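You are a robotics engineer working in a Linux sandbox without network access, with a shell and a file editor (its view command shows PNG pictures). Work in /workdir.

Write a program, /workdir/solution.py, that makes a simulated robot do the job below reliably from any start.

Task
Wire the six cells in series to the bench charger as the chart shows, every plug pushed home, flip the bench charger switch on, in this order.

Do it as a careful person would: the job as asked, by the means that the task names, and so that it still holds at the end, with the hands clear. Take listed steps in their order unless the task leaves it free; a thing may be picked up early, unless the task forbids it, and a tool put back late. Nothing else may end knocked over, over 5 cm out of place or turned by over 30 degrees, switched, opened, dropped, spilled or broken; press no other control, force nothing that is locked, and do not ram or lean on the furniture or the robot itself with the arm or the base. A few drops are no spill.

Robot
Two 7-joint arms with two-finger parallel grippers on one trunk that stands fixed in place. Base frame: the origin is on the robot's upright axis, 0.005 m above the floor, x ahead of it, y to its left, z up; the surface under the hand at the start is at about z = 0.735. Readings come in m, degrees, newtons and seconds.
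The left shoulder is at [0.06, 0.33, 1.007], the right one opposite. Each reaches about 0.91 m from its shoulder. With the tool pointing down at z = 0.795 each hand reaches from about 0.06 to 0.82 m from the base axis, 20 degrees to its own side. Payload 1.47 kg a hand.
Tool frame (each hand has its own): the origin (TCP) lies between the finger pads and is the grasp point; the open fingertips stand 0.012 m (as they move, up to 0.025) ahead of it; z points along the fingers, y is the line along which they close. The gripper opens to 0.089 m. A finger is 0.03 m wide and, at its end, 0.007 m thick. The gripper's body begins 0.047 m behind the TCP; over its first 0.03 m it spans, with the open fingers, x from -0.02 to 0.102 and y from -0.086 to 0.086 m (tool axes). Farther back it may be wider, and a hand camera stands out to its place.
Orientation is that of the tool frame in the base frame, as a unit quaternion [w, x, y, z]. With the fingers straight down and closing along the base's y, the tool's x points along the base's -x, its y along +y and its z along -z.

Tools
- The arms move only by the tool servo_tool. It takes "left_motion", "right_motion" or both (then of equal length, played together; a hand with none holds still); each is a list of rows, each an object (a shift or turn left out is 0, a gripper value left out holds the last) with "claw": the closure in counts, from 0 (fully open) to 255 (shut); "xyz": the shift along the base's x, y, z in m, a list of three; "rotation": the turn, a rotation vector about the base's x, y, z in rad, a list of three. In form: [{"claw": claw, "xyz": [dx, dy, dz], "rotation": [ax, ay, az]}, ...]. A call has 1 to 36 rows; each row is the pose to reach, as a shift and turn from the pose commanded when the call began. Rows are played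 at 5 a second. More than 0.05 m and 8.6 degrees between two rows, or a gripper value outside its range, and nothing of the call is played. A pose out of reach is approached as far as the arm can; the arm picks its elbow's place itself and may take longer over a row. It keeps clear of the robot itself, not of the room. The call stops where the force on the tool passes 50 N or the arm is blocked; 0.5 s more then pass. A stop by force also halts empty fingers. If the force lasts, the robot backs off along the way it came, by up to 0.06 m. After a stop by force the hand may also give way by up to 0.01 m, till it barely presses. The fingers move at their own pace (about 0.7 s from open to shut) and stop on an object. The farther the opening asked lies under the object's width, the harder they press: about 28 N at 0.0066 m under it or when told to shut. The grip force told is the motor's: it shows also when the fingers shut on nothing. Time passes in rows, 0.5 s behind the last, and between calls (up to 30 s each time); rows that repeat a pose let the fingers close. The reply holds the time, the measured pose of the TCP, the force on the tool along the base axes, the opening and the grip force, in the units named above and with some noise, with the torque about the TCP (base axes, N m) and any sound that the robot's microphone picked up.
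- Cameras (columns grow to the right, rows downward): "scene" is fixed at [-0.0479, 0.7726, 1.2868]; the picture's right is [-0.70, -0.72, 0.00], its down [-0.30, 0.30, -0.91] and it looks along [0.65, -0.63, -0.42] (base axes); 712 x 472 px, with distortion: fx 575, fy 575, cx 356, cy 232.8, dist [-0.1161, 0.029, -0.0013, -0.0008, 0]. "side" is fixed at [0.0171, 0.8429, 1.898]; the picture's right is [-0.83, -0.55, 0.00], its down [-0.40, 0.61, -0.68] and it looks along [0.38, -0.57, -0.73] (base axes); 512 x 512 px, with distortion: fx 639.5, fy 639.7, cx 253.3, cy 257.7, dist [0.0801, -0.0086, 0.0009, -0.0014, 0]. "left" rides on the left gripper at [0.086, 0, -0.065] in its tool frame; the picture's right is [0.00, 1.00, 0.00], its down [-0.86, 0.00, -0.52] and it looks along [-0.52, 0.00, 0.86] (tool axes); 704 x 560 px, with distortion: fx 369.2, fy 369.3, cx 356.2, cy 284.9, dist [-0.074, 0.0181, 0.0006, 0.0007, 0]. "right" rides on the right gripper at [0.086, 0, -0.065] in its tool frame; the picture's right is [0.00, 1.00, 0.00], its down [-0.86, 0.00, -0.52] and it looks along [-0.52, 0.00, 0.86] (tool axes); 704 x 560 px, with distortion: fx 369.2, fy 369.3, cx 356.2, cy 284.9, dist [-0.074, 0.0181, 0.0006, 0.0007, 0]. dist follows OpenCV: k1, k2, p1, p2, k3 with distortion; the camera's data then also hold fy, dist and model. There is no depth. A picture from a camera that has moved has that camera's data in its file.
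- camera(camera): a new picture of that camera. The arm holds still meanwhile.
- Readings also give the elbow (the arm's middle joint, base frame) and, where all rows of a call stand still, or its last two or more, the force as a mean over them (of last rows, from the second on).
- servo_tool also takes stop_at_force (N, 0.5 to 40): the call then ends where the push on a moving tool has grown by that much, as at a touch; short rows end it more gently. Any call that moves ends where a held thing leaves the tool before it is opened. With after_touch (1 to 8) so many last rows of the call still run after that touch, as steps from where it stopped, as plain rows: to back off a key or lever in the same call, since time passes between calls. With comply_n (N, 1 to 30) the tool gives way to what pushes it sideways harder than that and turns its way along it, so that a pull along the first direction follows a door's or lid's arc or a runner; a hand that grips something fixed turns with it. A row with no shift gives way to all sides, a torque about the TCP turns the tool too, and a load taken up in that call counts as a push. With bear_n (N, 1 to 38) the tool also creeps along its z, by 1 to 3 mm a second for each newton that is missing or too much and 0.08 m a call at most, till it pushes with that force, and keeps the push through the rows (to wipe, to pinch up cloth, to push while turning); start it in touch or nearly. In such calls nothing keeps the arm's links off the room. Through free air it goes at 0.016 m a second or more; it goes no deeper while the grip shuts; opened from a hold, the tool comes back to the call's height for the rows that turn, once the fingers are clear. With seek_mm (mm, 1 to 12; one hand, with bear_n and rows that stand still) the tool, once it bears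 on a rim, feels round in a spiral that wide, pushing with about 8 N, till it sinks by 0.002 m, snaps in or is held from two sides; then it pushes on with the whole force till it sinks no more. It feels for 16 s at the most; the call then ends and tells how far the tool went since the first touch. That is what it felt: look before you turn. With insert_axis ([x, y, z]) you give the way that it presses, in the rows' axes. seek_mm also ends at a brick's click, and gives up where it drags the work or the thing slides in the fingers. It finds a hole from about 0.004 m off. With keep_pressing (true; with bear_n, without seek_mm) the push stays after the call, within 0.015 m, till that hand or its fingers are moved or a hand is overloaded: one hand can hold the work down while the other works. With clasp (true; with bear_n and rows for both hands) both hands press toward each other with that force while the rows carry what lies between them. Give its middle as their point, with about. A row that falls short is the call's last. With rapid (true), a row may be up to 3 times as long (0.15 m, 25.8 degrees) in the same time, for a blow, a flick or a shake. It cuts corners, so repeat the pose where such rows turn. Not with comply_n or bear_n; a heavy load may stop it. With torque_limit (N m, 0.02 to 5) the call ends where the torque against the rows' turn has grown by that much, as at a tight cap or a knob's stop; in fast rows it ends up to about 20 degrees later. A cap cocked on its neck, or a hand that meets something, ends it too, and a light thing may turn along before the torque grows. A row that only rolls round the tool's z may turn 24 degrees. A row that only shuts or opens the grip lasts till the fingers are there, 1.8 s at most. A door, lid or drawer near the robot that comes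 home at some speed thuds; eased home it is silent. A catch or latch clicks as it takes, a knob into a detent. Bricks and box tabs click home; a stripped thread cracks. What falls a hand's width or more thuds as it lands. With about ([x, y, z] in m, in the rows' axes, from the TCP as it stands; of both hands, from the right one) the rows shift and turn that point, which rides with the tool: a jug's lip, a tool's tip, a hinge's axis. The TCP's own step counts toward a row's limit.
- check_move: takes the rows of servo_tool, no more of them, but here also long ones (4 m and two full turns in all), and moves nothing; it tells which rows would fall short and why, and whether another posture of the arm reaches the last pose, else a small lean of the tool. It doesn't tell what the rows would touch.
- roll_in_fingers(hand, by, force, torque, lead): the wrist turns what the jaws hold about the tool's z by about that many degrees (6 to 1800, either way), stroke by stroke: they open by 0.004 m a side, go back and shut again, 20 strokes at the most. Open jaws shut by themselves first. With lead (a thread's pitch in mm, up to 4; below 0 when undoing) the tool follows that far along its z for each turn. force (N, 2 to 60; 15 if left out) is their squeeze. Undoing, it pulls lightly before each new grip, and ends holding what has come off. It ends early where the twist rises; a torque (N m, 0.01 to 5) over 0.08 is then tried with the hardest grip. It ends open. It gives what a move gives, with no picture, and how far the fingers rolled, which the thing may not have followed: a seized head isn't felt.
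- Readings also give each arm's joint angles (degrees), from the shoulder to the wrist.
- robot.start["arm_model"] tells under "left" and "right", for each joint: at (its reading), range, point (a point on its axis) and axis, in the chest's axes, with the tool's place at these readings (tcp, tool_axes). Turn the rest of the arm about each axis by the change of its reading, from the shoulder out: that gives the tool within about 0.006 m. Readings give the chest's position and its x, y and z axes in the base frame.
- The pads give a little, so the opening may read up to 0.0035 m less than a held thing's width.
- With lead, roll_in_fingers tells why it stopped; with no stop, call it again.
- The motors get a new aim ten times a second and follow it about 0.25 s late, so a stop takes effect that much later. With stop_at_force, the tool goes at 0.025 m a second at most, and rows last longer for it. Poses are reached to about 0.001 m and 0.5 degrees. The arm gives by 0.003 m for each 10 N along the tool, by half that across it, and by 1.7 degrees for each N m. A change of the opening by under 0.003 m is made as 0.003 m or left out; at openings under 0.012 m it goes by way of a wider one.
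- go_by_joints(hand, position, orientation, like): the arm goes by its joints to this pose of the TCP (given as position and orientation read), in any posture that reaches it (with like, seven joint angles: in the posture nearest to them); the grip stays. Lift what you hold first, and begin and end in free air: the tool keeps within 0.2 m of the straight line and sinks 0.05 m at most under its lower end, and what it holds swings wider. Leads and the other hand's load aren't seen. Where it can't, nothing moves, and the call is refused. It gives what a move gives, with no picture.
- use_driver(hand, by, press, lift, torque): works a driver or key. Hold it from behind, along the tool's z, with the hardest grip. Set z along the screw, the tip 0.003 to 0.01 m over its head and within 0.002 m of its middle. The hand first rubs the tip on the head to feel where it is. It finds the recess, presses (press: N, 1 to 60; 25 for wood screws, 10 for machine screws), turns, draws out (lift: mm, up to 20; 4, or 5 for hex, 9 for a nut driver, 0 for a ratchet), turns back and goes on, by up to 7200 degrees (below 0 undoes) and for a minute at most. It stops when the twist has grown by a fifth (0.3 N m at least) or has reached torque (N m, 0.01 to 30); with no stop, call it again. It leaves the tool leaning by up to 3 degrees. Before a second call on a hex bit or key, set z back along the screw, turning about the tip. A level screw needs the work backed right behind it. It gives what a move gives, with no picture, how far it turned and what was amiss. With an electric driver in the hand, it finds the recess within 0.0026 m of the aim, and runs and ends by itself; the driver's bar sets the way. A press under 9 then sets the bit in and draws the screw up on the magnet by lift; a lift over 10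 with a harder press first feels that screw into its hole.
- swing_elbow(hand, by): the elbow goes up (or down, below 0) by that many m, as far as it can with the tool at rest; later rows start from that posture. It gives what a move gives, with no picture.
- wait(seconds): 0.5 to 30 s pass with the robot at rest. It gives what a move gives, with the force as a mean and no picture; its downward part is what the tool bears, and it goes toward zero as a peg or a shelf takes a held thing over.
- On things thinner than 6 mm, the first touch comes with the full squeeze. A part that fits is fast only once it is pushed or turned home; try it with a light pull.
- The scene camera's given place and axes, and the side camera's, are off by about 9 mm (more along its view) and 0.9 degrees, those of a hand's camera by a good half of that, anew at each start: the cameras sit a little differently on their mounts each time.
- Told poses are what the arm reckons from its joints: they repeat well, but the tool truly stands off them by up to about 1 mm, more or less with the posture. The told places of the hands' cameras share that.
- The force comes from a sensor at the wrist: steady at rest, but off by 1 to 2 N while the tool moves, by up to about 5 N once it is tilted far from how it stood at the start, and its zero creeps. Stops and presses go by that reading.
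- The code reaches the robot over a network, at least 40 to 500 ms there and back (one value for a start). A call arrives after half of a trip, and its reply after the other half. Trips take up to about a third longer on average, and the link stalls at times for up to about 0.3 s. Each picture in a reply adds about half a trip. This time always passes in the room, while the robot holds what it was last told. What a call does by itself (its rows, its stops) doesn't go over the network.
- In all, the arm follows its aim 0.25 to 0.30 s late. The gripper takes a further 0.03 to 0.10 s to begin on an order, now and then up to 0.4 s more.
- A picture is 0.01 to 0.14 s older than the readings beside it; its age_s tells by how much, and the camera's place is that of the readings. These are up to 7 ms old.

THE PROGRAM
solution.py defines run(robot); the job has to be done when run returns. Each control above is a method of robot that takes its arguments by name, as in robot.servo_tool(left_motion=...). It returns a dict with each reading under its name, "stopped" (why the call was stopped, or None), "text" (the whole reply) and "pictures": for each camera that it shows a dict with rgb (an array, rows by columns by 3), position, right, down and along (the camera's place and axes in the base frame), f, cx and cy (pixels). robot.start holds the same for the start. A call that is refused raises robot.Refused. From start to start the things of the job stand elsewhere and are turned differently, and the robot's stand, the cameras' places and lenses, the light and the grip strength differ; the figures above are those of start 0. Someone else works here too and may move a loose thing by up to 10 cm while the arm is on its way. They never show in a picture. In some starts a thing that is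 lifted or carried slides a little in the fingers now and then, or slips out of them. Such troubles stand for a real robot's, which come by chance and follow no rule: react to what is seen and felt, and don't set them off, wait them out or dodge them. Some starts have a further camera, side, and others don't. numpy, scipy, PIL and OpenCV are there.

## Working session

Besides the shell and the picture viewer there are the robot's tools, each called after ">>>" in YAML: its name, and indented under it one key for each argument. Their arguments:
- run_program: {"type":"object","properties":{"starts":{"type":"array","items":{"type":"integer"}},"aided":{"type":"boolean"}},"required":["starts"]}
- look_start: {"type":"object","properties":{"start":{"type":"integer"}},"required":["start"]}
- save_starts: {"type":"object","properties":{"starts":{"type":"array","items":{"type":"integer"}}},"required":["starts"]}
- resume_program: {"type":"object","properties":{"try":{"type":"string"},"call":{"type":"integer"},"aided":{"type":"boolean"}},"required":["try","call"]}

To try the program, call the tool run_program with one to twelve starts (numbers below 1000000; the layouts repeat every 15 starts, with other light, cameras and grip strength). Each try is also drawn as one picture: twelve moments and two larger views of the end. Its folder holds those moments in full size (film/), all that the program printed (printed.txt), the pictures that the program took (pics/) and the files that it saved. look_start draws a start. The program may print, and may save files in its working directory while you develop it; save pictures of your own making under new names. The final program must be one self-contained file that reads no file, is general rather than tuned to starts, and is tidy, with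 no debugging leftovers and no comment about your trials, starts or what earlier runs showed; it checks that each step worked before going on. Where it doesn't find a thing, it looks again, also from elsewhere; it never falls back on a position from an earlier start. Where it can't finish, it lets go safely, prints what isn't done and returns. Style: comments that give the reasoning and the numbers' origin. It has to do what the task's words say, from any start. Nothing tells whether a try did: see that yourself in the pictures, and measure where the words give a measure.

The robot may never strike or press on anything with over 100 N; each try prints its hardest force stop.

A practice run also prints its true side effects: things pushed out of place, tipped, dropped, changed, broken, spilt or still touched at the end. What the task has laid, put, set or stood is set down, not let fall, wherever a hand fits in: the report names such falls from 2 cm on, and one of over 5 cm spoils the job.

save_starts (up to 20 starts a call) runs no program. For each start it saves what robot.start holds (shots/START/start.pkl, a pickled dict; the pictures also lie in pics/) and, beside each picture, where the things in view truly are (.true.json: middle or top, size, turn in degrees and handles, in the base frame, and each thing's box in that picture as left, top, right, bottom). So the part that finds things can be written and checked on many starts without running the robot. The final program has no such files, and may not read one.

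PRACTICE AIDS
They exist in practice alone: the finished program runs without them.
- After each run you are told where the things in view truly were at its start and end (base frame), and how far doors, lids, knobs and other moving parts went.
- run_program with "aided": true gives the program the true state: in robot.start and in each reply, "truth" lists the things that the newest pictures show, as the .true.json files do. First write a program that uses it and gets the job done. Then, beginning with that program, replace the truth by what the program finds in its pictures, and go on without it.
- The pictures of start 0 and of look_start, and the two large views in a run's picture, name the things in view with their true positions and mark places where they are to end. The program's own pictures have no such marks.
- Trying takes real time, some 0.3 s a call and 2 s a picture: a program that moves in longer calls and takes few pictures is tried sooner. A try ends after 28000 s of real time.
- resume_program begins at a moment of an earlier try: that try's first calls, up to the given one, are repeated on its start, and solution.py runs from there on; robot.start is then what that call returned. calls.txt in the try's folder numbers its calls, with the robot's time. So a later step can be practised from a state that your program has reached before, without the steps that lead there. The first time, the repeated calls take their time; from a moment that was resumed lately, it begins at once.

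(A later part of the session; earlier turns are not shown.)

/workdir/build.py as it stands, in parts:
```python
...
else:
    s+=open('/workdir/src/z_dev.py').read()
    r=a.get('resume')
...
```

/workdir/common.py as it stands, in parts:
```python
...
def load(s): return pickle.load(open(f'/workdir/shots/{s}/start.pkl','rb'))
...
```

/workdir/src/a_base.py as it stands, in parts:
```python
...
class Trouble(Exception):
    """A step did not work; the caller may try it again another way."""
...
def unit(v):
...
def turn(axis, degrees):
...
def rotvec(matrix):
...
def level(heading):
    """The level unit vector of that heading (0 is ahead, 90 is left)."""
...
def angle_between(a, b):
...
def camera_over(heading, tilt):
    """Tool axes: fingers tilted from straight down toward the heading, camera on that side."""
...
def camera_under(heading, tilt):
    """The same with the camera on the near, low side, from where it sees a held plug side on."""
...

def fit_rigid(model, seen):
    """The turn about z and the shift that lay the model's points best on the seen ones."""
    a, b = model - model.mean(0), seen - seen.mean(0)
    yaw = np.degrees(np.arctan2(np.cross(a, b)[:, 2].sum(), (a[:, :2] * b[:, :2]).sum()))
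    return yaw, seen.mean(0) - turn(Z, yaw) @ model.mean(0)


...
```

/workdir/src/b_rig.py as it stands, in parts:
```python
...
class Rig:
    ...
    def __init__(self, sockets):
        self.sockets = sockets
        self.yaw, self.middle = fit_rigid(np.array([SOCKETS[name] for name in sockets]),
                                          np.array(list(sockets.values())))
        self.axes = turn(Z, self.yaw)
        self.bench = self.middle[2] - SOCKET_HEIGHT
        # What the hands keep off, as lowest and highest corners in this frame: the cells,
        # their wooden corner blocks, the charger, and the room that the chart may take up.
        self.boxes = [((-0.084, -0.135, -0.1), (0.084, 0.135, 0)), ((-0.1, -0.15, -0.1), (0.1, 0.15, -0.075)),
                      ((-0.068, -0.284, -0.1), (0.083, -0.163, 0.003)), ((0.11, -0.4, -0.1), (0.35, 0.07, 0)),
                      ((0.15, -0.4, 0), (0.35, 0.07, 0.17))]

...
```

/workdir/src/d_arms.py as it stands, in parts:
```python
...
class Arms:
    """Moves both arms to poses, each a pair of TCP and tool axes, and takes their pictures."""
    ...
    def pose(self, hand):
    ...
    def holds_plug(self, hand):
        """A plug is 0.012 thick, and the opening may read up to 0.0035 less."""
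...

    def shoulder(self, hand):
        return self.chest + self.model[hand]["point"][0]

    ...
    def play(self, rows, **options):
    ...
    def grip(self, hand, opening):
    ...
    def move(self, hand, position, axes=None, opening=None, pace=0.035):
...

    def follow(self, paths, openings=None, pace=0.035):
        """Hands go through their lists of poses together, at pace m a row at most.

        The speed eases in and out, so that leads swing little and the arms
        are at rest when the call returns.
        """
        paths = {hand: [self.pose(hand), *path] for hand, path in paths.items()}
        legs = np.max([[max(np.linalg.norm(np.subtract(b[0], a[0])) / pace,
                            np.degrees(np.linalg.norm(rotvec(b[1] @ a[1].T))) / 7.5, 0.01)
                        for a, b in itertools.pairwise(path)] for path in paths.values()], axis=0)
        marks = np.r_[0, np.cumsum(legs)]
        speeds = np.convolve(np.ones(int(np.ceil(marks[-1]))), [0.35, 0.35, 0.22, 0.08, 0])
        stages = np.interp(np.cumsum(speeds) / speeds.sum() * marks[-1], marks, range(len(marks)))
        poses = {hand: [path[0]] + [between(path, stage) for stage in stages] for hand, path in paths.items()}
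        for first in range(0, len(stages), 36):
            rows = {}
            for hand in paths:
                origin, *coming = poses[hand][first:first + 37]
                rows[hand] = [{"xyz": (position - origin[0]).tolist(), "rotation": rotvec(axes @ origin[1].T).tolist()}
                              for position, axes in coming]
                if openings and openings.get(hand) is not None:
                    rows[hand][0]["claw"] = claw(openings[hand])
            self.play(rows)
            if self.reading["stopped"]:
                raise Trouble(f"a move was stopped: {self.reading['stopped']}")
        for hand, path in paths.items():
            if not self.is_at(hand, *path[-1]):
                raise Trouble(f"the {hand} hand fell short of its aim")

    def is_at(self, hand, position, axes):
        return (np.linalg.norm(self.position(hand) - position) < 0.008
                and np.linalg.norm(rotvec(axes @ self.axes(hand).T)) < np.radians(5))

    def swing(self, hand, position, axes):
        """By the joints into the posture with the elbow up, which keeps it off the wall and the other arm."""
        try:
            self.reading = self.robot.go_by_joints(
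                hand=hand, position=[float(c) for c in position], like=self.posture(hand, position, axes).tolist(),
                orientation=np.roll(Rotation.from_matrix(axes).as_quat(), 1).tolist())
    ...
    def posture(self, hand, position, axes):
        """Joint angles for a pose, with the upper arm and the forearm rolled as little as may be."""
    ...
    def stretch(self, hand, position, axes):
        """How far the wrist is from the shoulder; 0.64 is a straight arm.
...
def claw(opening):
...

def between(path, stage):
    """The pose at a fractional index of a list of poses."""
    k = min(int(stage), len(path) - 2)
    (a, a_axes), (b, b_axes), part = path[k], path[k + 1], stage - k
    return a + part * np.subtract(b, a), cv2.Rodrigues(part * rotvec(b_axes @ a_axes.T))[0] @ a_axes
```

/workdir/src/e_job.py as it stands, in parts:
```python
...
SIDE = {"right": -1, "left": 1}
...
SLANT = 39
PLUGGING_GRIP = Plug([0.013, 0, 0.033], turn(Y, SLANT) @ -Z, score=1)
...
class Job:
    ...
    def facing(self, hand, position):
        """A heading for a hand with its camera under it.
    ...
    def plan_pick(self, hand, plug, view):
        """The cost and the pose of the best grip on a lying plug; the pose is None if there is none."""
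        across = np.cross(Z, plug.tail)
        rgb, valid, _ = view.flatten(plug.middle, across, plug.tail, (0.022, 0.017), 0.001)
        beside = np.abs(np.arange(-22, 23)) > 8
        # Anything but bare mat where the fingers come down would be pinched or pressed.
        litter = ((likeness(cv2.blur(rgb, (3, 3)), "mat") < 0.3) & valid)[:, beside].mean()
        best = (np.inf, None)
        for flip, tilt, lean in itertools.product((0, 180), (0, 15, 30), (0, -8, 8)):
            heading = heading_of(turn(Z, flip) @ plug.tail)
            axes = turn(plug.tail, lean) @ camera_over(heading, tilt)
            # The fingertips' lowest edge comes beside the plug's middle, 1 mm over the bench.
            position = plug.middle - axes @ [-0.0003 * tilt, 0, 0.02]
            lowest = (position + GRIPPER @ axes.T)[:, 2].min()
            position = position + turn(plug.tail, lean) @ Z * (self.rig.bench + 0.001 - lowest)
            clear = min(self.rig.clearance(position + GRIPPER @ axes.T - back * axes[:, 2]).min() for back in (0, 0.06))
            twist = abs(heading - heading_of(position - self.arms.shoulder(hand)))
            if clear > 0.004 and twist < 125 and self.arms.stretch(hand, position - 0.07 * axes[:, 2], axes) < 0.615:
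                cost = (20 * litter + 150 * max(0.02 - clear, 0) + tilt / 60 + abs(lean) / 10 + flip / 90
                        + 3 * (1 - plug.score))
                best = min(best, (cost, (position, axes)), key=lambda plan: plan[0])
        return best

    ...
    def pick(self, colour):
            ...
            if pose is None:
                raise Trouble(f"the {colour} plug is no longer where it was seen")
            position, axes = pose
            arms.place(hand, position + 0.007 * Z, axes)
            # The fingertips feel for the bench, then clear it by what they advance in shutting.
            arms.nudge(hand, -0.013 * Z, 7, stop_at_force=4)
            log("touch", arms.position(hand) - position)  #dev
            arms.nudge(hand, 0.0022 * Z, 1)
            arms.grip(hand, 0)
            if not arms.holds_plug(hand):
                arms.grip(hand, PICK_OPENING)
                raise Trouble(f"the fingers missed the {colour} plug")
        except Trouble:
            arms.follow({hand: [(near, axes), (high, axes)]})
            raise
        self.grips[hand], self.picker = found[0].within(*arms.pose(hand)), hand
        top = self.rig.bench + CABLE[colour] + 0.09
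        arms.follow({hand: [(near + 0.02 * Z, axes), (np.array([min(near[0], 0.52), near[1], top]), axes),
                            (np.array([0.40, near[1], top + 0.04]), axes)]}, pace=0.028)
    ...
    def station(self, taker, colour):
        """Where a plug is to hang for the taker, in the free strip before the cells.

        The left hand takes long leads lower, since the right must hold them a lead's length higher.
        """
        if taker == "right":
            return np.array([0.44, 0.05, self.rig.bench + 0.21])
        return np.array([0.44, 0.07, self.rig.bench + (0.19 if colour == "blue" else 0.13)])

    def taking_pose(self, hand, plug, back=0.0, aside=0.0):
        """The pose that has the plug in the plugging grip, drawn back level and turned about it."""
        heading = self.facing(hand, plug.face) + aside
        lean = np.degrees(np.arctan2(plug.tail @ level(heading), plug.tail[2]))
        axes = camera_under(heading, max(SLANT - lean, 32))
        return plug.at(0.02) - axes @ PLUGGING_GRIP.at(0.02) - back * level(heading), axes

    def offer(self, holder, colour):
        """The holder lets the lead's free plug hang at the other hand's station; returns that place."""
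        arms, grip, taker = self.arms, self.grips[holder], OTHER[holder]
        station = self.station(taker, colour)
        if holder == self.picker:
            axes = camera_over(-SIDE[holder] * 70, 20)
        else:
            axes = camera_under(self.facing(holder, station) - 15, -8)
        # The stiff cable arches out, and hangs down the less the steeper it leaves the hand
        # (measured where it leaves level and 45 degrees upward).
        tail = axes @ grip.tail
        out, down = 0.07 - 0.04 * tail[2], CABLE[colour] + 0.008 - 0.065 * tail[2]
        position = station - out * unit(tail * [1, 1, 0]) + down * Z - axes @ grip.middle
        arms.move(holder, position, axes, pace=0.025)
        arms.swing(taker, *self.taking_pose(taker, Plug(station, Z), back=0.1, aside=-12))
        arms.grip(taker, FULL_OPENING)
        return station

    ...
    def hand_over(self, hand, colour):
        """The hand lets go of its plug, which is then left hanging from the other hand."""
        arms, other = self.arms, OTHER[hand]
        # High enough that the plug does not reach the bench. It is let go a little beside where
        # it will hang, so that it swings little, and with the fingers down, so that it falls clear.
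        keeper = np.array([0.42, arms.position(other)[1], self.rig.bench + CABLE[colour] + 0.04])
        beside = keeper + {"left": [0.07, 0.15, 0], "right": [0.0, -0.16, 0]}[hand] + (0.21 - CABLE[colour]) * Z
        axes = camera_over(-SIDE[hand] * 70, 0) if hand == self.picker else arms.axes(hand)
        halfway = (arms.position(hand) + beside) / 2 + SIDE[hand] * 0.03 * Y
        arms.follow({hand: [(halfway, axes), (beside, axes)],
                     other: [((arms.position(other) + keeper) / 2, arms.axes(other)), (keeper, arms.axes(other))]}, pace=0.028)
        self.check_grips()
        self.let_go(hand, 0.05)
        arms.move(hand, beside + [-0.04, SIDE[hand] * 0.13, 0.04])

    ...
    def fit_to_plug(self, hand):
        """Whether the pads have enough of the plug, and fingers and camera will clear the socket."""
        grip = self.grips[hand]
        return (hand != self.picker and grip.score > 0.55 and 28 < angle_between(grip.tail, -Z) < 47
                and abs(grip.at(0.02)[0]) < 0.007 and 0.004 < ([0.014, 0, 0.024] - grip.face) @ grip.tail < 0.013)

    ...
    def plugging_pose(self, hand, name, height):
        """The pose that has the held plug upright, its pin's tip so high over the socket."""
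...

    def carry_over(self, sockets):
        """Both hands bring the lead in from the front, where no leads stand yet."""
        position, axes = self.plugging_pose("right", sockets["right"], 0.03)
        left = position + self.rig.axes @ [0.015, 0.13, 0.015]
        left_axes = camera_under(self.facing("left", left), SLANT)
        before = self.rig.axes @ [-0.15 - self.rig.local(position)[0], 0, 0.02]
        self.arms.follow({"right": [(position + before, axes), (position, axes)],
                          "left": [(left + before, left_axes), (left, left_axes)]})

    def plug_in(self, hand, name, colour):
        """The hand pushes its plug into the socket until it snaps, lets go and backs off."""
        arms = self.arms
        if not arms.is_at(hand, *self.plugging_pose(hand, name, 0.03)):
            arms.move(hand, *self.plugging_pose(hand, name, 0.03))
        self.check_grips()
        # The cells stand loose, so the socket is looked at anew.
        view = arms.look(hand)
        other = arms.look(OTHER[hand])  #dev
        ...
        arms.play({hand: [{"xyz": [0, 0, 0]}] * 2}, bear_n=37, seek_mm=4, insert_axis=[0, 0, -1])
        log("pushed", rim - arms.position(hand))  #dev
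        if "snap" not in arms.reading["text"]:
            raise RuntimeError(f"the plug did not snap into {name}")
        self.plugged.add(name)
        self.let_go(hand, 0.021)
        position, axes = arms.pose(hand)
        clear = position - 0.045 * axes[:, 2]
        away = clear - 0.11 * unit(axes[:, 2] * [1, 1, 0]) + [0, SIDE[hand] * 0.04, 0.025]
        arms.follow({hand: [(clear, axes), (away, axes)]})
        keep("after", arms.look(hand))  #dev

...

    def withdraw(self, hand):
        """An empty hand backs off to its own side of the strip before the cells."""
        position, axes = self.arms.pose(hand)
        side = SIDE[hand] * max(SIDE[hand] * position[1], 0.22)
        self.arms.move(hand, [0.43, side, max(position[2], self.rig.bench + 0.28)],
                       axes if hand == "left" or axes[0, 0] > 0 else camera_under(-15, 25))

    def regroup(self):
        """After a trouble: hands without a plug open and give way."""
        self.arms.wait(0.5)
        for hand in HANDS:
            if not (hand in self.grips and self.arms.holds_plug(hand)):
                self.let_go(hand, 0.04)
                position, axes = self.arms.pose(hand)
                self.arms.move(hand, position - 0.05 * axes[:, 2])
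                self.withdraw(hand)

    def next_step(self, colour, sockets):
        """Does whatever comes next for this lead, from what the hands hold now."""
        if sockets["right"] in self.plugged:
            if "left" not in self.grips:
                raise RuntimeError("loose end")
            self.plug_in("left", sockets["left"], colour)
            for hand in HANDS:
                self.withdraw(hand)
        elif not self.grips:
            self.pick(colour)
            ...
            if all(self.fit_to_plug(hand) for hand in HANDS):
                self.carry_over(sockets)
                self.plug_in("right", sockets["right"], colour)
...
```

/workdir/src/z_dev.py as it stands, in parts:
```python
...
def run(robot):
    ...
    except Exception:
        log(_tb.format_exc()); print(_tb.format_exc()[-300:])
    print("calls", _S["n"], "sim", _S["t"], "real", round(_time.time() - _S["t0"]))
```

```bash
cd /workdir && python lg.py 11 7 56 88 cj | cut -c1-330 | grep -v wait; python lg.py 11 0 79 110 | cut -c1-200
```

```text
[56 85]   . servo  3s | L [0.4385,0.0924,0.8906] F[0.4,-0.1,0.3] op 0.0400/0 J[20,-9,10,149,79,23,76] e[0.06,0.32,1.3]
[57 86]   . servo  3s | L [0.4385,0.0925,0.8906] F[0.4,-0.1,0.3] op 0.0120/28 J[20,-9,10,149,79,23,76] e[0.06,0.32,1.3]
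[58 89]   . servo  12s | R [0.4197,-0.0675,0.9956] F[0.0,0.0,-0.1] op 0.0120/28 J[19,-6,16,118,2,67,-35] e[0.07,-0.31,1.3] | L [0.4195,0.0927,1.1164] F[0.2,0.1,-0.1] op 0.0120/28 J[9,-33,11,135,42,53,118] e[-0.06,0.34,1.28]
[59 91]   . servo  4s | R [0.4197,-0.0675,0.9957] F[-0.1,0.1,-0.2] op 0.0496/0 J[19,-6,16,118,2,67,-35] e[0.07,-0.31,1.3]
[60 93]   . servo  7s | R [0.3803,-0.1979,1.0373] F[-0.2,0.0,0.2] op 0.0496/0 J[15,-26,6,130,3,76,-50] e[-0.02,-0.34,1.29]
[61 96]   . servo  8s | L [0.4347,0.0853,1.2707] F[0.0,0.2,0.2] op 0.0120/28 J[29,29,28,22,-25,137,136] e[0.21,0.22,1.24]
[62 98]   . go_by  5s | R [0.3295,0.0545,0.99] F[-0.7,0.2,-0.3] op 0.0496/0 J[66,-9,3,131,-47,54,-82] e[0.06,-0.32,1.3]
[63 99]   . servo  3s | R [0.3291,0.0536,0.9899] F[-0.2,0.1,0.1] op 0.0883/0 J[66,-10,3,132,-47,54,-82] e[0.06,-0.33,1.3]
[64 99] hanging Plug([0.4701 0.0473 0.9302], [-0.004 -0.104  0.995], 0.90) guess [0.44   0.05   0.9563]
[66 101] hanging Plug([0.4701 0.0473 0.9302], [-0.004 -0.104  0.995], 0.89) guess [0.44   0.05   0.9563]
[67 103]   . servo  5s | R [0.4126,0.0644,0.9642] F[-0.4,-0.2,0.1] op 0.0696/0 J[61,7,0,116,-46,59,-75] e[0.1,-0.25,1.29]
[68 103] hanging Plug([0.4644 0.0413 0.9317], [0. 0. 1.], 0.94) guess [0.47   0.0457 0.9451]
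[69 106]   . servo  5s | R [0.4048,0.0314,0.9647] F[-0.4,0.0,0.0] op 0.0696/0 J[56,-8,-4,137,-54,33,-95] e[0.07,-0.32,1.3]
[70 106] hanging Plug([0.4587 0.0527 0.9335], [ 0.032 -0.205  0.978], 0.93) guess [0.4644 0.0413 0.9467]
[70 106] fit Plug([0.4447 0.0493 0.9364], [ 0.296 -0.154  0.943], 0.98) from Plug([0.4432 0.0493 0.9354], [ 0.355 -0.134  0.925], 0.00)
[70 106] spin -37.451100196179794
[71 108]   . servo  4s | R [0.3336,0.0526,0.9703] F[-0.4,-0.2,0.0] op 0.0883/0 J[62,-8,6,133,-49,51,-80] e[0.06,-0.32,1.3]
[72 111]   . servo  7s | L [0.4676,0.0793,1.2708] F[0.3,-0.4,-0.1] op 0.0120/27 J[24,20,23,38,-18,122,82] e[0.19,0.25,1.27]
[73 111] hanging Plug([0.4545 0.0483 0.935 ], [-0.005 -0.104  0.995], 0.91) guess [0.4491 0.047  0.9505]
[75 112] hanging Plug([0.4545 0.0483 0.935 ], [-0.005 -0.104  0.995], 0.91) guess [0.4491 0.047  0.9505]
[76 115]   . servo  4s | R [0.3972,0.0655,0.9695] F[-0.2,0.0,0.3] op 0.0696/0 J[59,6,5,117,-46,60,-74] e[0.1,-0.26,1.29]
[77 115] hanging Plug([0.4704 0.0393 0.9303], [0. 0. 1.], 0.89) guess [0.4544 0.0467 0.9499]
[78 117]   . servo  4s | R [0.411,0.0291,0.9639] F[-0.5,0.1,0.0] op 0.0696/0 J[53,-8,-1,136,-54,32,-96] e[0.07,-0.32,1.3]
[79 117] hanging Plug([0.464  0.0546 0.9332], [ 0.033 -0.205  0.978], 0.90) guess [0.4704 0.0393 0.9453]
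[79 117] fit Plug([0.4447 0.0495 0.9366], [ 0.293 -0.153  0.944], 0.98) from Plug([0.4416 0.0492 0.9358], [ 0.36  -0.125  0.925], 0.00)
[80 119]   . servo  3s | R [0.4066,0.039,0.9704] F[-0.3,-0.1,0.2] op 0.0397/0 J[55,-6,-2,132,-38,35,-110] e[0.07,-0.32,1.3]
[81 121]   . servo  3s | R [0.4419,0.0442,0.9701] F[-0.4,0.2,0.0] op 0.0397/0 J[53,-2,-4,128,-37,34,-114] e[0.09,-0.3,1.3]
[82 123]   . servo  3s | R [0.4418,0.0443,0.971] F[-0.4,0.2,0.0] op 0.0120/28 J[53,-2,-4,127,-37,34,-113] e[0.09,-0.3,1.3]
[83 127]   . servo  13s | R [0.42,-0.0218,0.9657] F[-0.6,-0.2,0.0] op 0.0120/28 J[54,-14,-8,143,-55,29,-101] e[0.05,-0.35,1.3] | L [0.4892,0.0782,0.966] F[0.1,0.2,0.0] op 0.0120/28 J[12,-10,14,139,55,28,101] e[0.06,0.32,1.3]
[85 127] held right Plug([ 0.0156 -0.      0.0328], [-0.71   0.004 -0.704], 0.97) slant 45.3 tip [ 0.0284 -0.0001  0.0455]
[85 127] held left Plug([ 0.0141 -0.      0.0318], [-0.624 -0.003 -0.781], 0.87) slant 38.6 tip [0.0253 0.     0.0458]
[86 132]   . servo  13s | R [0.6676,-0.1917,0.9252] F[-0.3,0.0,-0.2] op 0.0120/28 J[30,16,-16,116,-64,21,-91] e[0.18,-0.28,1.27] | L [0.6874,-0.0624,0.9404] F[0.2,0.4,0.1] op 0.0120/28 J[19,36,13,85,28,29,124] e[0.26,0.25,1.21]
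[88 132] again right Plug([ 0.0161 -0.0003  0.032 ], [-0.725  0.016 -0.689], 0.96) tip moved [ 0.0007 -0.0005 -0.001 ]
[88 132] socket moved charger+ [-0.0003  0.0001  0.    ]
[79 147] hanging Plug([0.4519 0.0525 0.9227], [ 0.031 -0.206  0.978], 0.94) guess [0.4571 0.0441 0.937 ]
[79 147] fit Plug([0.4432 0.0501 0.9243], [ 0.296 -0.145  0.944], 1.00) from Plug([0.4417 0.0506 0.9241], [ 0.342 -0.144  0.929], 0.00)
[85 158] held right Plug([ 0.0148 -0.0002  0.0317], [-0.713  0.001 -0.701], 0.86) slant 45.5 tip [ 0.0276 -0.0002  0.0443]
[85 158] held left Plug([0.0142 0.0001 0.0328], [-0.666 -0.004 -0.746], 0.87) slant 41.8 tip [0.0261 0.0001 0.0462]
[88 165] again right Plug([ 0.0157 -0.0002  0.0312], [-0.729  0.004 -0.685], 0.84) tip moved [ 0.0012 -0.0001 -0.0008]
[88 165] socket moved charger+ [0.0009 0.0002 0.    ]
[90 171] entered [-0.0002 -0.0003  0.0065] [ 1.6 -0.8 -0.1]
[91 176]   . servo {'bear_n': 37,'seek_mm': 4} 14s | R [0.6638,-0.0905,0.8621] F[0.7,-0.5,1.7] op 0.0120/28 STOPPED stopped in row 2 (right hand): it sank and bears again,or is held from two sides >> 
[91 176] pushed [ 0.001  -0.0012  0.0209]
[97 183] again left Plug([ 0.0161 -0.0001  0.0335], [-0.693  0.001 -0.721], 1.00) tip moved [ 0.0024 -0.0002  0.0003]
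[97 183] socket moved 1+ [-0.      0.0012  0.    ]
[101 193] entered [-0.001   0.0013  0.0024] [0.6 0.5 0.2]
[102 197]   . servo {'bear_n': 37,'seek_mm': 4} 14s | L [0.6668,-0.0037,0.8664] F[0.9,0.5,2.2] op 0.0115/27 STOPPED stopped in row 2 (left hand): it sank and bears again,or is held from two sides >> t
[102 197] pushed [-0.0011  0.0007  0.0174]
```

```bash
cd /workdir && python - <<'E'
import re
def sub(f,a,b):
    s=open(f).read(); assert s.count(a)==1,(f,a,s.count(a)); open(f,'w').write(s.replace(a,b))
def between(f,a,b,new):
    s=open(f).read(); i=s.index(a); j=s.index(b,i) if b else len(s); open(f,'w').write(s[:i]+new+s[j:])
open('ed.py','w').write('''def sub(f,a,b):
    f='/workdir/src/'+f; s=open(f).read(); assert s.count(a)==1,(f,a,s.count(a)); open(f,'w').write(s.replace(a,b))
def between(f,a,b,new):
    f='/workdir/src/'+f; s=open(f).read(); i=s.index(a); j=s.index(b,i) if b else len(s); open(f,'w').write(s[:i]+new+s[j:])
A,B,C,D,E='a_base.py b_rig.py c_plugs.py d_arms.py e_job.py'.split()
''')
E
cp -r src src_v1; python - <<'EOF'
from ed import *
sub(A,'''def fit_rigid(model, seen):''','''def steeper(axes, tilt):
    """These tool axes with the fingers brought to within that tilt of straight down."""
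    excess = angle_between(axes[:, 2], -Z) - tilt
    return turn(np.cross(Z, axes[:, 2]), excess) @ axes if excess > 0 else axes


def fit_rigid(model, seen):''')
between(D,'    def follow(','    def is_at(','''    def follow(self, paths, openings=None, pace=0.035):
        """Hands go through their lists of poses together; hands that are held up go a little way back."""
        poses = self.travel(paths, openings or {}, pace)
        stopped = self.reading["stopped"]
        if not stopped and all(self.is_at(hand, *path[-1]) for hand, path in paths.items()):
            return
        if not (stopped and "left the tool" in stopped):
            gaps = sum(np.array([rows_between(pose, self.pose(hand), pace) for pose in poses[hand]]) for hand in poses)
            self.travel({hand: poses[hand][gaps.argmin()::-1][1:4] or poses[hand][:1] for hand in poses}, {}, pace)
        raise Trouble(f"a move of the {' and '.join(paths)} hand fell short ({stopped or 'out of reach'})")

    def travel(self, paths, openings, pace):
        """Plays the paths at pace m a row at most, and returns each hand's poses row by row.

        The speed eases in and out, so that leads swing little and the arms
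        are at rest when the call returns.
        """
        paths = {hand: [self.pose(hand), *path] for hand, path in paths.items()}
        legs = np.max([[max(rows_between(a, b, pace), 0.01) for a, b in itertools.pairwise(path)]
                       for path in paths.values()], axis=0)
        marks = np.r_[0, np.cumsum(legs)]
        speeds = np.convolve(np.ones(int(np.ceil(marks[-1]))), [0.35, 0.35, 0.22, 0.08, 0])
        stages = np.interp(np.cumsum(speeds) / speeds.sum() * marks[-1], marks, range(len(marks)))
        poses = {hand: [path[0]] + [between(path, stage) for stage in stages] for hand, path in paths.items()}
        for first in range(0, len(stages), 36):
            rows = {}
            for hand in paths:
                origin, *coming = poses[hand][first:first + 37]
                rows[hand] = [{"xyz": (position - origin[0]).tolist(), "rotation": rotvec(axes @ origin[1].T).tolist()}
                              for position, axes in coming]
                if openings.get(hand) is not None:
                    rows[hand][0]["claw"] = claw(openings[hand])
            self.play(rows)
            if self.reading["stopped"]:
                break
        return poses

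''')
sub(D,'''def between(path, stage):''','''def rows_between(a, b, pace):
    """How many rows the way between two poses takes; a row may turn 8.6 degrees."""
    return max(np.linalg.norm(np.subtract(b[0], a[0])) / pace, np.degrees(np.linalg.norm(rotvec(b[1] @ a[1].T))) / 7.5)


def between(path, stage):''')
sub(D,'''    def shoulder(self, hand):''','''    def heard(self, sound):
        return any(line.startswith("heard") and sound in line for line in self.reading["text"].splitlines())

    def shoulder(self, hand):''')
sub(B,'''        # their wooden corner blocks, the charger, and the room that the chart may take up.
        self.boxes = [((-0.084, -0.135, -0.1), (0.084, 0.135, 0)), ((-0.1, -0.15, -0.1), (0.1, 0.15, -0.075)),
                      ((-0.068, -0.284, -0.1), (0.083, -0.163, 0.003)), ((0.11, -0.4, -0.1), (0.35, 0.07, 0)),
                      ((0.15, -0.4, 0), (0.35, 0.07, 0.17))]''','''        # their wooden corner blocks, the charger, the plugs, and the room that the chart may take up.
        self.boxes = [((-0.084, -0.135, -0.1), (0.084, 0.135, 0)), ((-0.1, -0.15, -0.1), (0.1, 0.15, -0.075)),
                      ((-0.068, -0.284, -0.1), (0.083, -0.163, 0.003)), ((-0.052, -0.198, 0), (0.055, 0.118, 0.04)),
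                      ((0.11, -0.4, -0.1), (0.35, 0.07, 0)), ((0.15, -0.4, 0), (0.35, 0.07, 0.17))]''')
sub(E,'''            if clear > 0.004 and twist < 125 and self.arms.stretch(hand, position - 0.07 * axes[:, 2], axes) < 0.615:''',
'''            # The wrist must also be able to turn on, the short way, to face the other hand.
            if (clear > 0.004 and twist < 125 and abs(heading + SIDE[hand] * 70) < 170
                    and self.arms.stretch(hand, position - 0.07 * axes[:, 2], axes) < 0.615):''')
sub(E,'''            axes = camera_under(self.facing(holder, station) - 15, -8)
''','''            axes = camera_under({"right": 20, "left": -75}[holder], -8)
''')
between(E,'        heading = self.facing(hand, plug.face)\n        if plug.tail @','        arms.grip(hand, 0)\n        if not arms.holds_plug(hand):\n            raise Trouble(f"the fingers missed the hanging','''        # The cable keeps some of a bend. A plug that leans away would sit too slanted
        # in the fingers, so the hand comes from the side on which it does so least.
        heading = self.facing(hand, plug.face)
        aside = min((0, -14, -28), key=lambda aside: max(plug.tail @ level(heading + aside), 0.12))
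        arms.move(hand, *self.taking_pose(hand, plug, back=0.035, aside=aside), opening=0.04)
        arms.move(hand, *self.taking_pose(hand, plug, aside=aside), pace=0.015)
''')
sub(E,'''        axes = camera_over(-SIDE[hand] * 70, 0) if hand == self.picker else arms.axes(hand)''','''        axes = camera_over({"right": 35, "left": -70}[hand], 0) if hand == self.picker else arms.axes(hand)''')
sub(E,'''        arms.move(hand, beside + [-0.04, SIDE[hand] * 0.13, 0.04])''','''        arms.move(hand, beside + [-0.02, SIDE[hand] * 0.13, 0.04], steeper(axes, 15))''')
sub(E,'28 < angle_between(grip.tail, -Z) < 47','28 < angle_between(grip.tail, -Z) < 51')
between(E,'    def carry_over(','    def plug_in(','''    def carry_over(self, name):
        """The right hand brings its plug over the socket, and the left keeps the lead's other end beside it."""
        position, axes = self.plugging_pose("right", name, 0.03)
        left = position + self.rig.axes @ [0.015, 0.13, 0.015]
        self.arms.follow({"right": [(position, axes)], "left": [(left, camera_under(self.facing("left", left), SLANT))]})

''')
sub(E,'self.carry_over(sockets)','self.carry_over(sockets["right"])')
sub(E,'''        away = clear - 0.11 * unit(axes[:, 2] * [1, 1, 0]) + [0, SIDE[hand] * 0.04, 0.025]
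        arms.follow({hand: [(clear, axes), (away, axes)]})''','''        away = clear - 0.1 * unit(axes[:, 2] * [1, 1, 0]) + [0, SIDE[hand] * 0.04, 0.04]
        arms.follow({hand: [(clear, axes), (away, steeper(axes, 22))]})''')
between(E,'    def withdraw(','    def regroup(','''    def withdraw(self, hand):
        """An empty hand backs off to its own side of the strip before the cells.

        The fingers point steeply down, as the arm would else fold and stick its elbow out sideways.
        """
        position, axes = self.arms.pose(hand)
        side = SIDE[hand] * max(SIDE[hand] * position[1], 0.2)
        self.arms.move(hand, [0.46, side, max(position[2], self.rig.bench + 0.3)], steeper(axes, 12))

''')
EOF
python build.py; cat > t9.py <<'E'
from dev import *
class R: start=load(2)
a=Arms(R)
for y in (0.07,0.03,0.0):
  for H in (20,):
    axes=camera_under(H,-8);grip=PLUGGING_GRIP;tail=axes@grip.tail
    out,down=0.07-0.04*tail[2],0.338-0.065*tail[2]
    p=np.array([0.44,y,0.75+0.13])-out*unit(tail*[1,1,0])+down*Z-axes@grip.middle
    print(y,p,a.stretch('right',p,axes),a.posture('right',p,axes).round())
p=np.array([0.4347,0.0853,1.2707]);ax=camera_under(-75,-8);print(a.stretch('left',p,ax),a.posture('left',p,ax).round())
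print(steeper(camera_under(10,39),12).round(3),camera_under(10,12).round(3))
E
python t9.py
```

```text
1239 lines
0.07 [0.406  0.0576 1.1943] 0.6480583321965302 [  46.   34.    0.   29.    4.  124. -152.]
0.03 [0.406  0.0176 1.1943] 0.6278183675206752 [  43.   19.    0.   52.    3.  116. -155.]
0.0 [ 0.406  -0.0124  1.1943] 0.6137814542093841 [  41.   13.    0.   61.    3.  113. -158.]
0.6518345074735776 [ 39.  28.  -7.  23.  -3. 135. 136.]
[[-0.963 -0.174  0.205]
 [-0.17   0.985  0.036]
 [-0.208 -0.    -0.978]] [[-0.963 -0.174  0.205]
 [-0.17   0.985  0.036]
 [-0.208  0.    -0.978]]
```

```bash
cd /workdir && python - <<'EOF'
from ed import *
between(E,'''        The left hand takes long leads lower''','    def taking_pose','''        Long leads hang lower, since the other hand must hold them a lead's length higher.
        """
        y, short, long = {"right": (0.05, 0.21, 0.195), "left": (0.07, 0.19, 0.13)}[taker]
        return np.array([0.44, y, self.rig.bench + (short if colour == "blue" else long)])

''')
sub('z_dev.py','print(_tb.format_exc()[-300:])','print(_tb.format_exc().strip().split("\\n")[-1][-150:])')
EOF
python build.py
```

```text
1238 lines
```

>>> run_program:
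  starts: [0,2,7,13]
  aided: true

```text
start 0: the program ran to its end; ended at 1052 s after 522 calls; force stops 0; side effects: st link5 b is still touched; st link5 is still touched; picture: runs/012_start0/film.png
truly, at the start (base frame, m): blue lead middle [0.474, 0.168, 0.738]; blue plug middle [0.409, 0.222, 0.741], turned -115.0 degrees; blue plug middle [0.391, 0.184, 0.741], turned -115.0 degrees; blue lead middle [0.584, 0.35, 0.738]; blue plug middle [0.517, 0.402, 0.741], turned -113.0 degrees; blue plug middle [0.501, 0.363, 0.741], turned -113.0 degrees; blue lead middle [0.672, 0.424, 0.738]; blue plug middle [0.612, 0.484, 0.741], turned -120.0 degrees; blue plug middle [0.591, 0.447, 0.741], turned -120.0 degrees; blue lead middle [0.816, 0.338, 0.738]; blue plug middle [0.732, 0.326, 0.741], turned -67.0 degrees; blue plug middle [0.748, 0.288, 0.741], turned -67.0 degrees; blue lead middle [0.833, 0.4, 0.738]; blue plug middle [0.763, 0.444, 0.741], turned -109.0 degrees; blue plug middle [0.748, 0.405, 0.741], turned -105.0 degrees; red lead middle [0.566, -0.226, 0.737]
truly, at the end (base frame, m): blue lead middle [0.664, 0.055, 0.922]; blue plug middle [0.672, 0.028, 0.842], turned 53.0 degrees; blue plug middle [0.672, 0.076, 0.842], turned 108.0 degrees; blue lead middle [0.662, 0.145, 0.922]; blue plug middle [0.672, 0.118, 0.842], turned 61.0 degrees; blue plug middle [0.672, 0.166, 0.842], turned 108.0 degrees; blue lead middle [0.571, 0.056, 0.922]; blue plug middle [0.582, 0.027, 0.842], turned 58.0 degrees; blue plug middle [0.582, 0.076, 0.842], turned 106.0 degrees; blue lead middle [0.617, 0.139, 0.881]; blue plug middle [0.582, 0.165, 0.842], turned 132.0 degrees; blue plug middle [0.582, 0.117, 0.842], turned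 -21.0 degrees; blue lead middle [0.446, 0.048, 1.07]; blue plug middle [0.464, 0.054, 0.937], turned 66.0 degrees; blue plug middle [0.415, 0.115, 1.157], turned -160.0 degrees; red lead middle [0.721, -0.052, 0.857]
<run_path>.Trouble: the hanging blue plug could not be measured
calls 522 sim 1049.2 real 1999

start 2: the program ran to its end; ended at 957 s after 539 calls; force stops 1, the hardest at 50 N; side effects: none; picture: runs/012_start2/film.png
truly, at the start (base frame, m): blue lead middle [0.64, 0.281, 0.751]; blue plug middle [0.556, 0.286, 0.754], turned -79.0 degrees; blue plug middle [0.563, 0.245, 0.754], turned -79.0 degrees; blue lead middle [0.568, 0.355, 0.751]; blue plug middle [0.497, 0.4, 0.754], turned -108.0 degrees; blue plug middle [0.484, 0.36, 0.754], turned -108.0 degrees; blue lead middle [0.742, 0.384, 0.751]; blue plug middle [0.693, 0.434, 0.754], turned -126.0 degrees; blue plug middle [0.669, 0.4, 0.754], turned -126.0 degrees; blue lead middle [0.811, 0.221, 0.751]; blue plug middle [0.747, 0.277, 0.754], turned -116.0 degrees; blue plug middle [0.728, 0.239, 0.754], turned -116.0 degrees; blue lead middle [0.856, 0.378, 0.751]; blue plug middle [0.772, 0.372, 0.754], turned -71.0 degrees; blue plug middle [0.785, 0.332, 0.754], turned -72.0 degrees; red lead middle [0.669, -0.264, 0.751]
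truly, at the end (base frame, m): blue lead middle [0.732, 0.095, 0.898]; blue plug middle [0.7, 0.126, 0.856], turned 136.0 degrees; blue plug middle [0.694, 0.078, 0.856], turned -26.0 degrees; blue lead middle [0.68, 0.017, 0.936]; blue plug middle [0.685, -0.011, 0.856], turned 50.0 degrees; blue plug middle [0.69, 0.036, 0.856], turned 106.0 degrees; blue lead middle [0.584, 0.009, 0.92]; blue plug middle [0.594, -0.001, 0.856], turned 83.0 degrees; blue plug middle [0.6, 0.046, 0.856], turned 170.0 degrees; blue lead middle [0.641, 0.107, 0.893]; blue plug middle [0.61, 0.136, 0.856], turned 132.0 degrees; blue plug middle [0.605, 0.088, 0.856], turned -6.0 degrees; blue lead middle [0.661, 0.143, 0.903]; blue plug middle [0.704, 0.168, 0.856], turned 107.0 degrees; blue plug middle [0.615, 0.177, 0.856], turned -15.0 degrees; red lead middle [0.729, -0.099, 0.875]
calls 539 sim 956.6 real 1863

start 7: the program ran to its end; ended at 327 s after 225 calls; force stops 0; side effects: st link3 a is still touched; st link3 is still touched; picture: runs/012_start7/film.png
truly, at the start (base frame, m): blue lead middle [0.548, 0.128, 0.773]; blue plug middle [0.492, 0.095, 0.75], turned -56.0 degrees; blue plug middle [0.515, 0.06, 0.75], turned -57.0 degrees; blue lead middle [0.525, 0.326, 0.749]; blue plug middle [0.445, 0.293, 0.75], turned -56.0 degrees; blue plug middle [0.475, 0.26, 0.751], turned -50.0 degrees; blue lead middle [0.525, 0.332, 0.75]; blue plug middle [0.469, 0.397, 0.75], turned -128.0 degrees; blue plug middle [0.45, 0.367, 0.751], turned -128.0 degrees; blue lead middle [0.798, 0.197, 0.747]; blue plug middle [0.714, 0.207, 0.75], turned -82.0 degrees; blue plug middle [0.719, 0.166, 0.75], turned -83.0 degrees; blue lead middle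 [0.852, 0.332, 0.747]; blue plug middle [0.768, 0.321, 0.75], turned -68.0 degrees; blue plug middle [0.783, 0.282, 0.75], turned -68.0 degrees; red lead middle [0.664, -0.344, 0.747]
truly, at the end (base frame, m): blue lead middle [0.548, 0.128, 0.773]; blue plug middle [0.492, 0.095, 0.75], turned -56.0 degrees; blue plug middle [0.515, 0.06, 0.75], turned -57.0 degrees; blue lead middle [0.483, 0.362, 0.747]; blue plug middle [0.429, 0.296, 0.75], turned -23.0 degrees; blue plug middle [0.485, 0.274, 0.75], turned -13.0 degrees; blue lead middle [0.435, 0.083, 1.065]; blue plug middle [0.399, 0.055, 1.105], turned 86.0 degrees; blue plug middle [0.424, 0.065, 0.94], turned 94.0 degrees; blue lead middle [0.798, 0.197, 0.747]; blue plug middle [0.714, 0.207, 0.75], turned -82.0 degrees; blue plug middle [0.719, 0.166, 0.75], turned -83.0 degrees; blue lead middle [0.852, 0.332, 0.747]; blue plug middle [0.768, 0.321, 0.75], turned -68.0 degrees; blue plug middle [0.783, 0.282, 0.75], turned -68.0 degrees; red lead middle [0.727, -0.157, 0.869]
<run_path>.Trouble: the fingers missed the hanging blue plug
calls 225 sim 326.4 real 622

start 13: the program ran to its end; ended at 389 s after 222 calls; force stops 0; side effects: st link3 a is still touched; st link3 b is still touched; picture: runs/012_start13/film.png
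truly, at the start (base frame, m): blue lead middle [0.567, 0.195, 0.734]; blue plug middle [0.487, 0.224, 0.737], turned -95.0 degrees; blue plug middle [0.483, 0.182, 0.737], turned -95.0 degrees; blue lead middle [0.661, 0.219, 0.734]; blue plug middle [0.603, 0.281, 0.737], turned -122.0 degrees; blue plug middle [0.581, 0.245, 0.737], turned -122.0 degrees; blue lead middle [0.59, 0.371, 0.734]; blue plug middle [0.505, 0.367, 0.737], turned -73.0 degrees; blue plug middle [0.518, 0.327, 0.737], turned -73.0 degrees; blue lead middle [0.865, 0.192, 0.734]; blue plug middle [0.78, 0.194, 0.737], turned -77.0 degrees; blue plug middle [0.79, 0.153, 0.737], turned -77.0 degrees; blue lead middle [0.839, 0.287, 0.734]; blue plug middle [0.756, 0.305, 0.737], turned -87.0 degrees; blue plug middle [0.758, 0.263, 0.737], turned -87.0 degrees; red lead middle [0.548, -0.315, 0.736]
truly, at the end (base frame, m): blue lead middle [0.69, -0.067, 0.918]; blue plug middle [0.696, -0.094, 0.838], turned 47.0 degrees; blue plug middle [0.701, -0.047, 0.838], turned 108.0 degrees; blue lead middle [0.661, 0.219, 0.734]; blue plug middle [0.603, 0.281, 0.737], turned -122.0 degrees; blue plug middle [0.581, 0.245, 0.737], turned -122.0 degrees; blue lead middle [0.7, 0.051, 0.945]; blue plug middle [0.703, -0.004, 0.849], turned 51.0 degrees; blue plug middle [0.729, 0.114, 0.901], turned 107.0 degrees; blue lead middle [0.865, 0.192, 0.734]; blue plug middle [0.78, 0.194, 0.737], turned -77.0 degrees; blue plug middle [0.79, 0.153, 0.737], turned -77.0 degrees; blue lead middle [0.839, 0.287, 0.734]; blue plug middle [0.756, 0.305, 0.737], turned -87.0 degrees; blue plug middle [0.758, 0.263, 0.737], turned -87.0 degrees; red lead middle [0.739, -0.185, 0.858]
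RuntimeError: the plug did not snap into 2-
calls 222 sim 388.9 real 698
```

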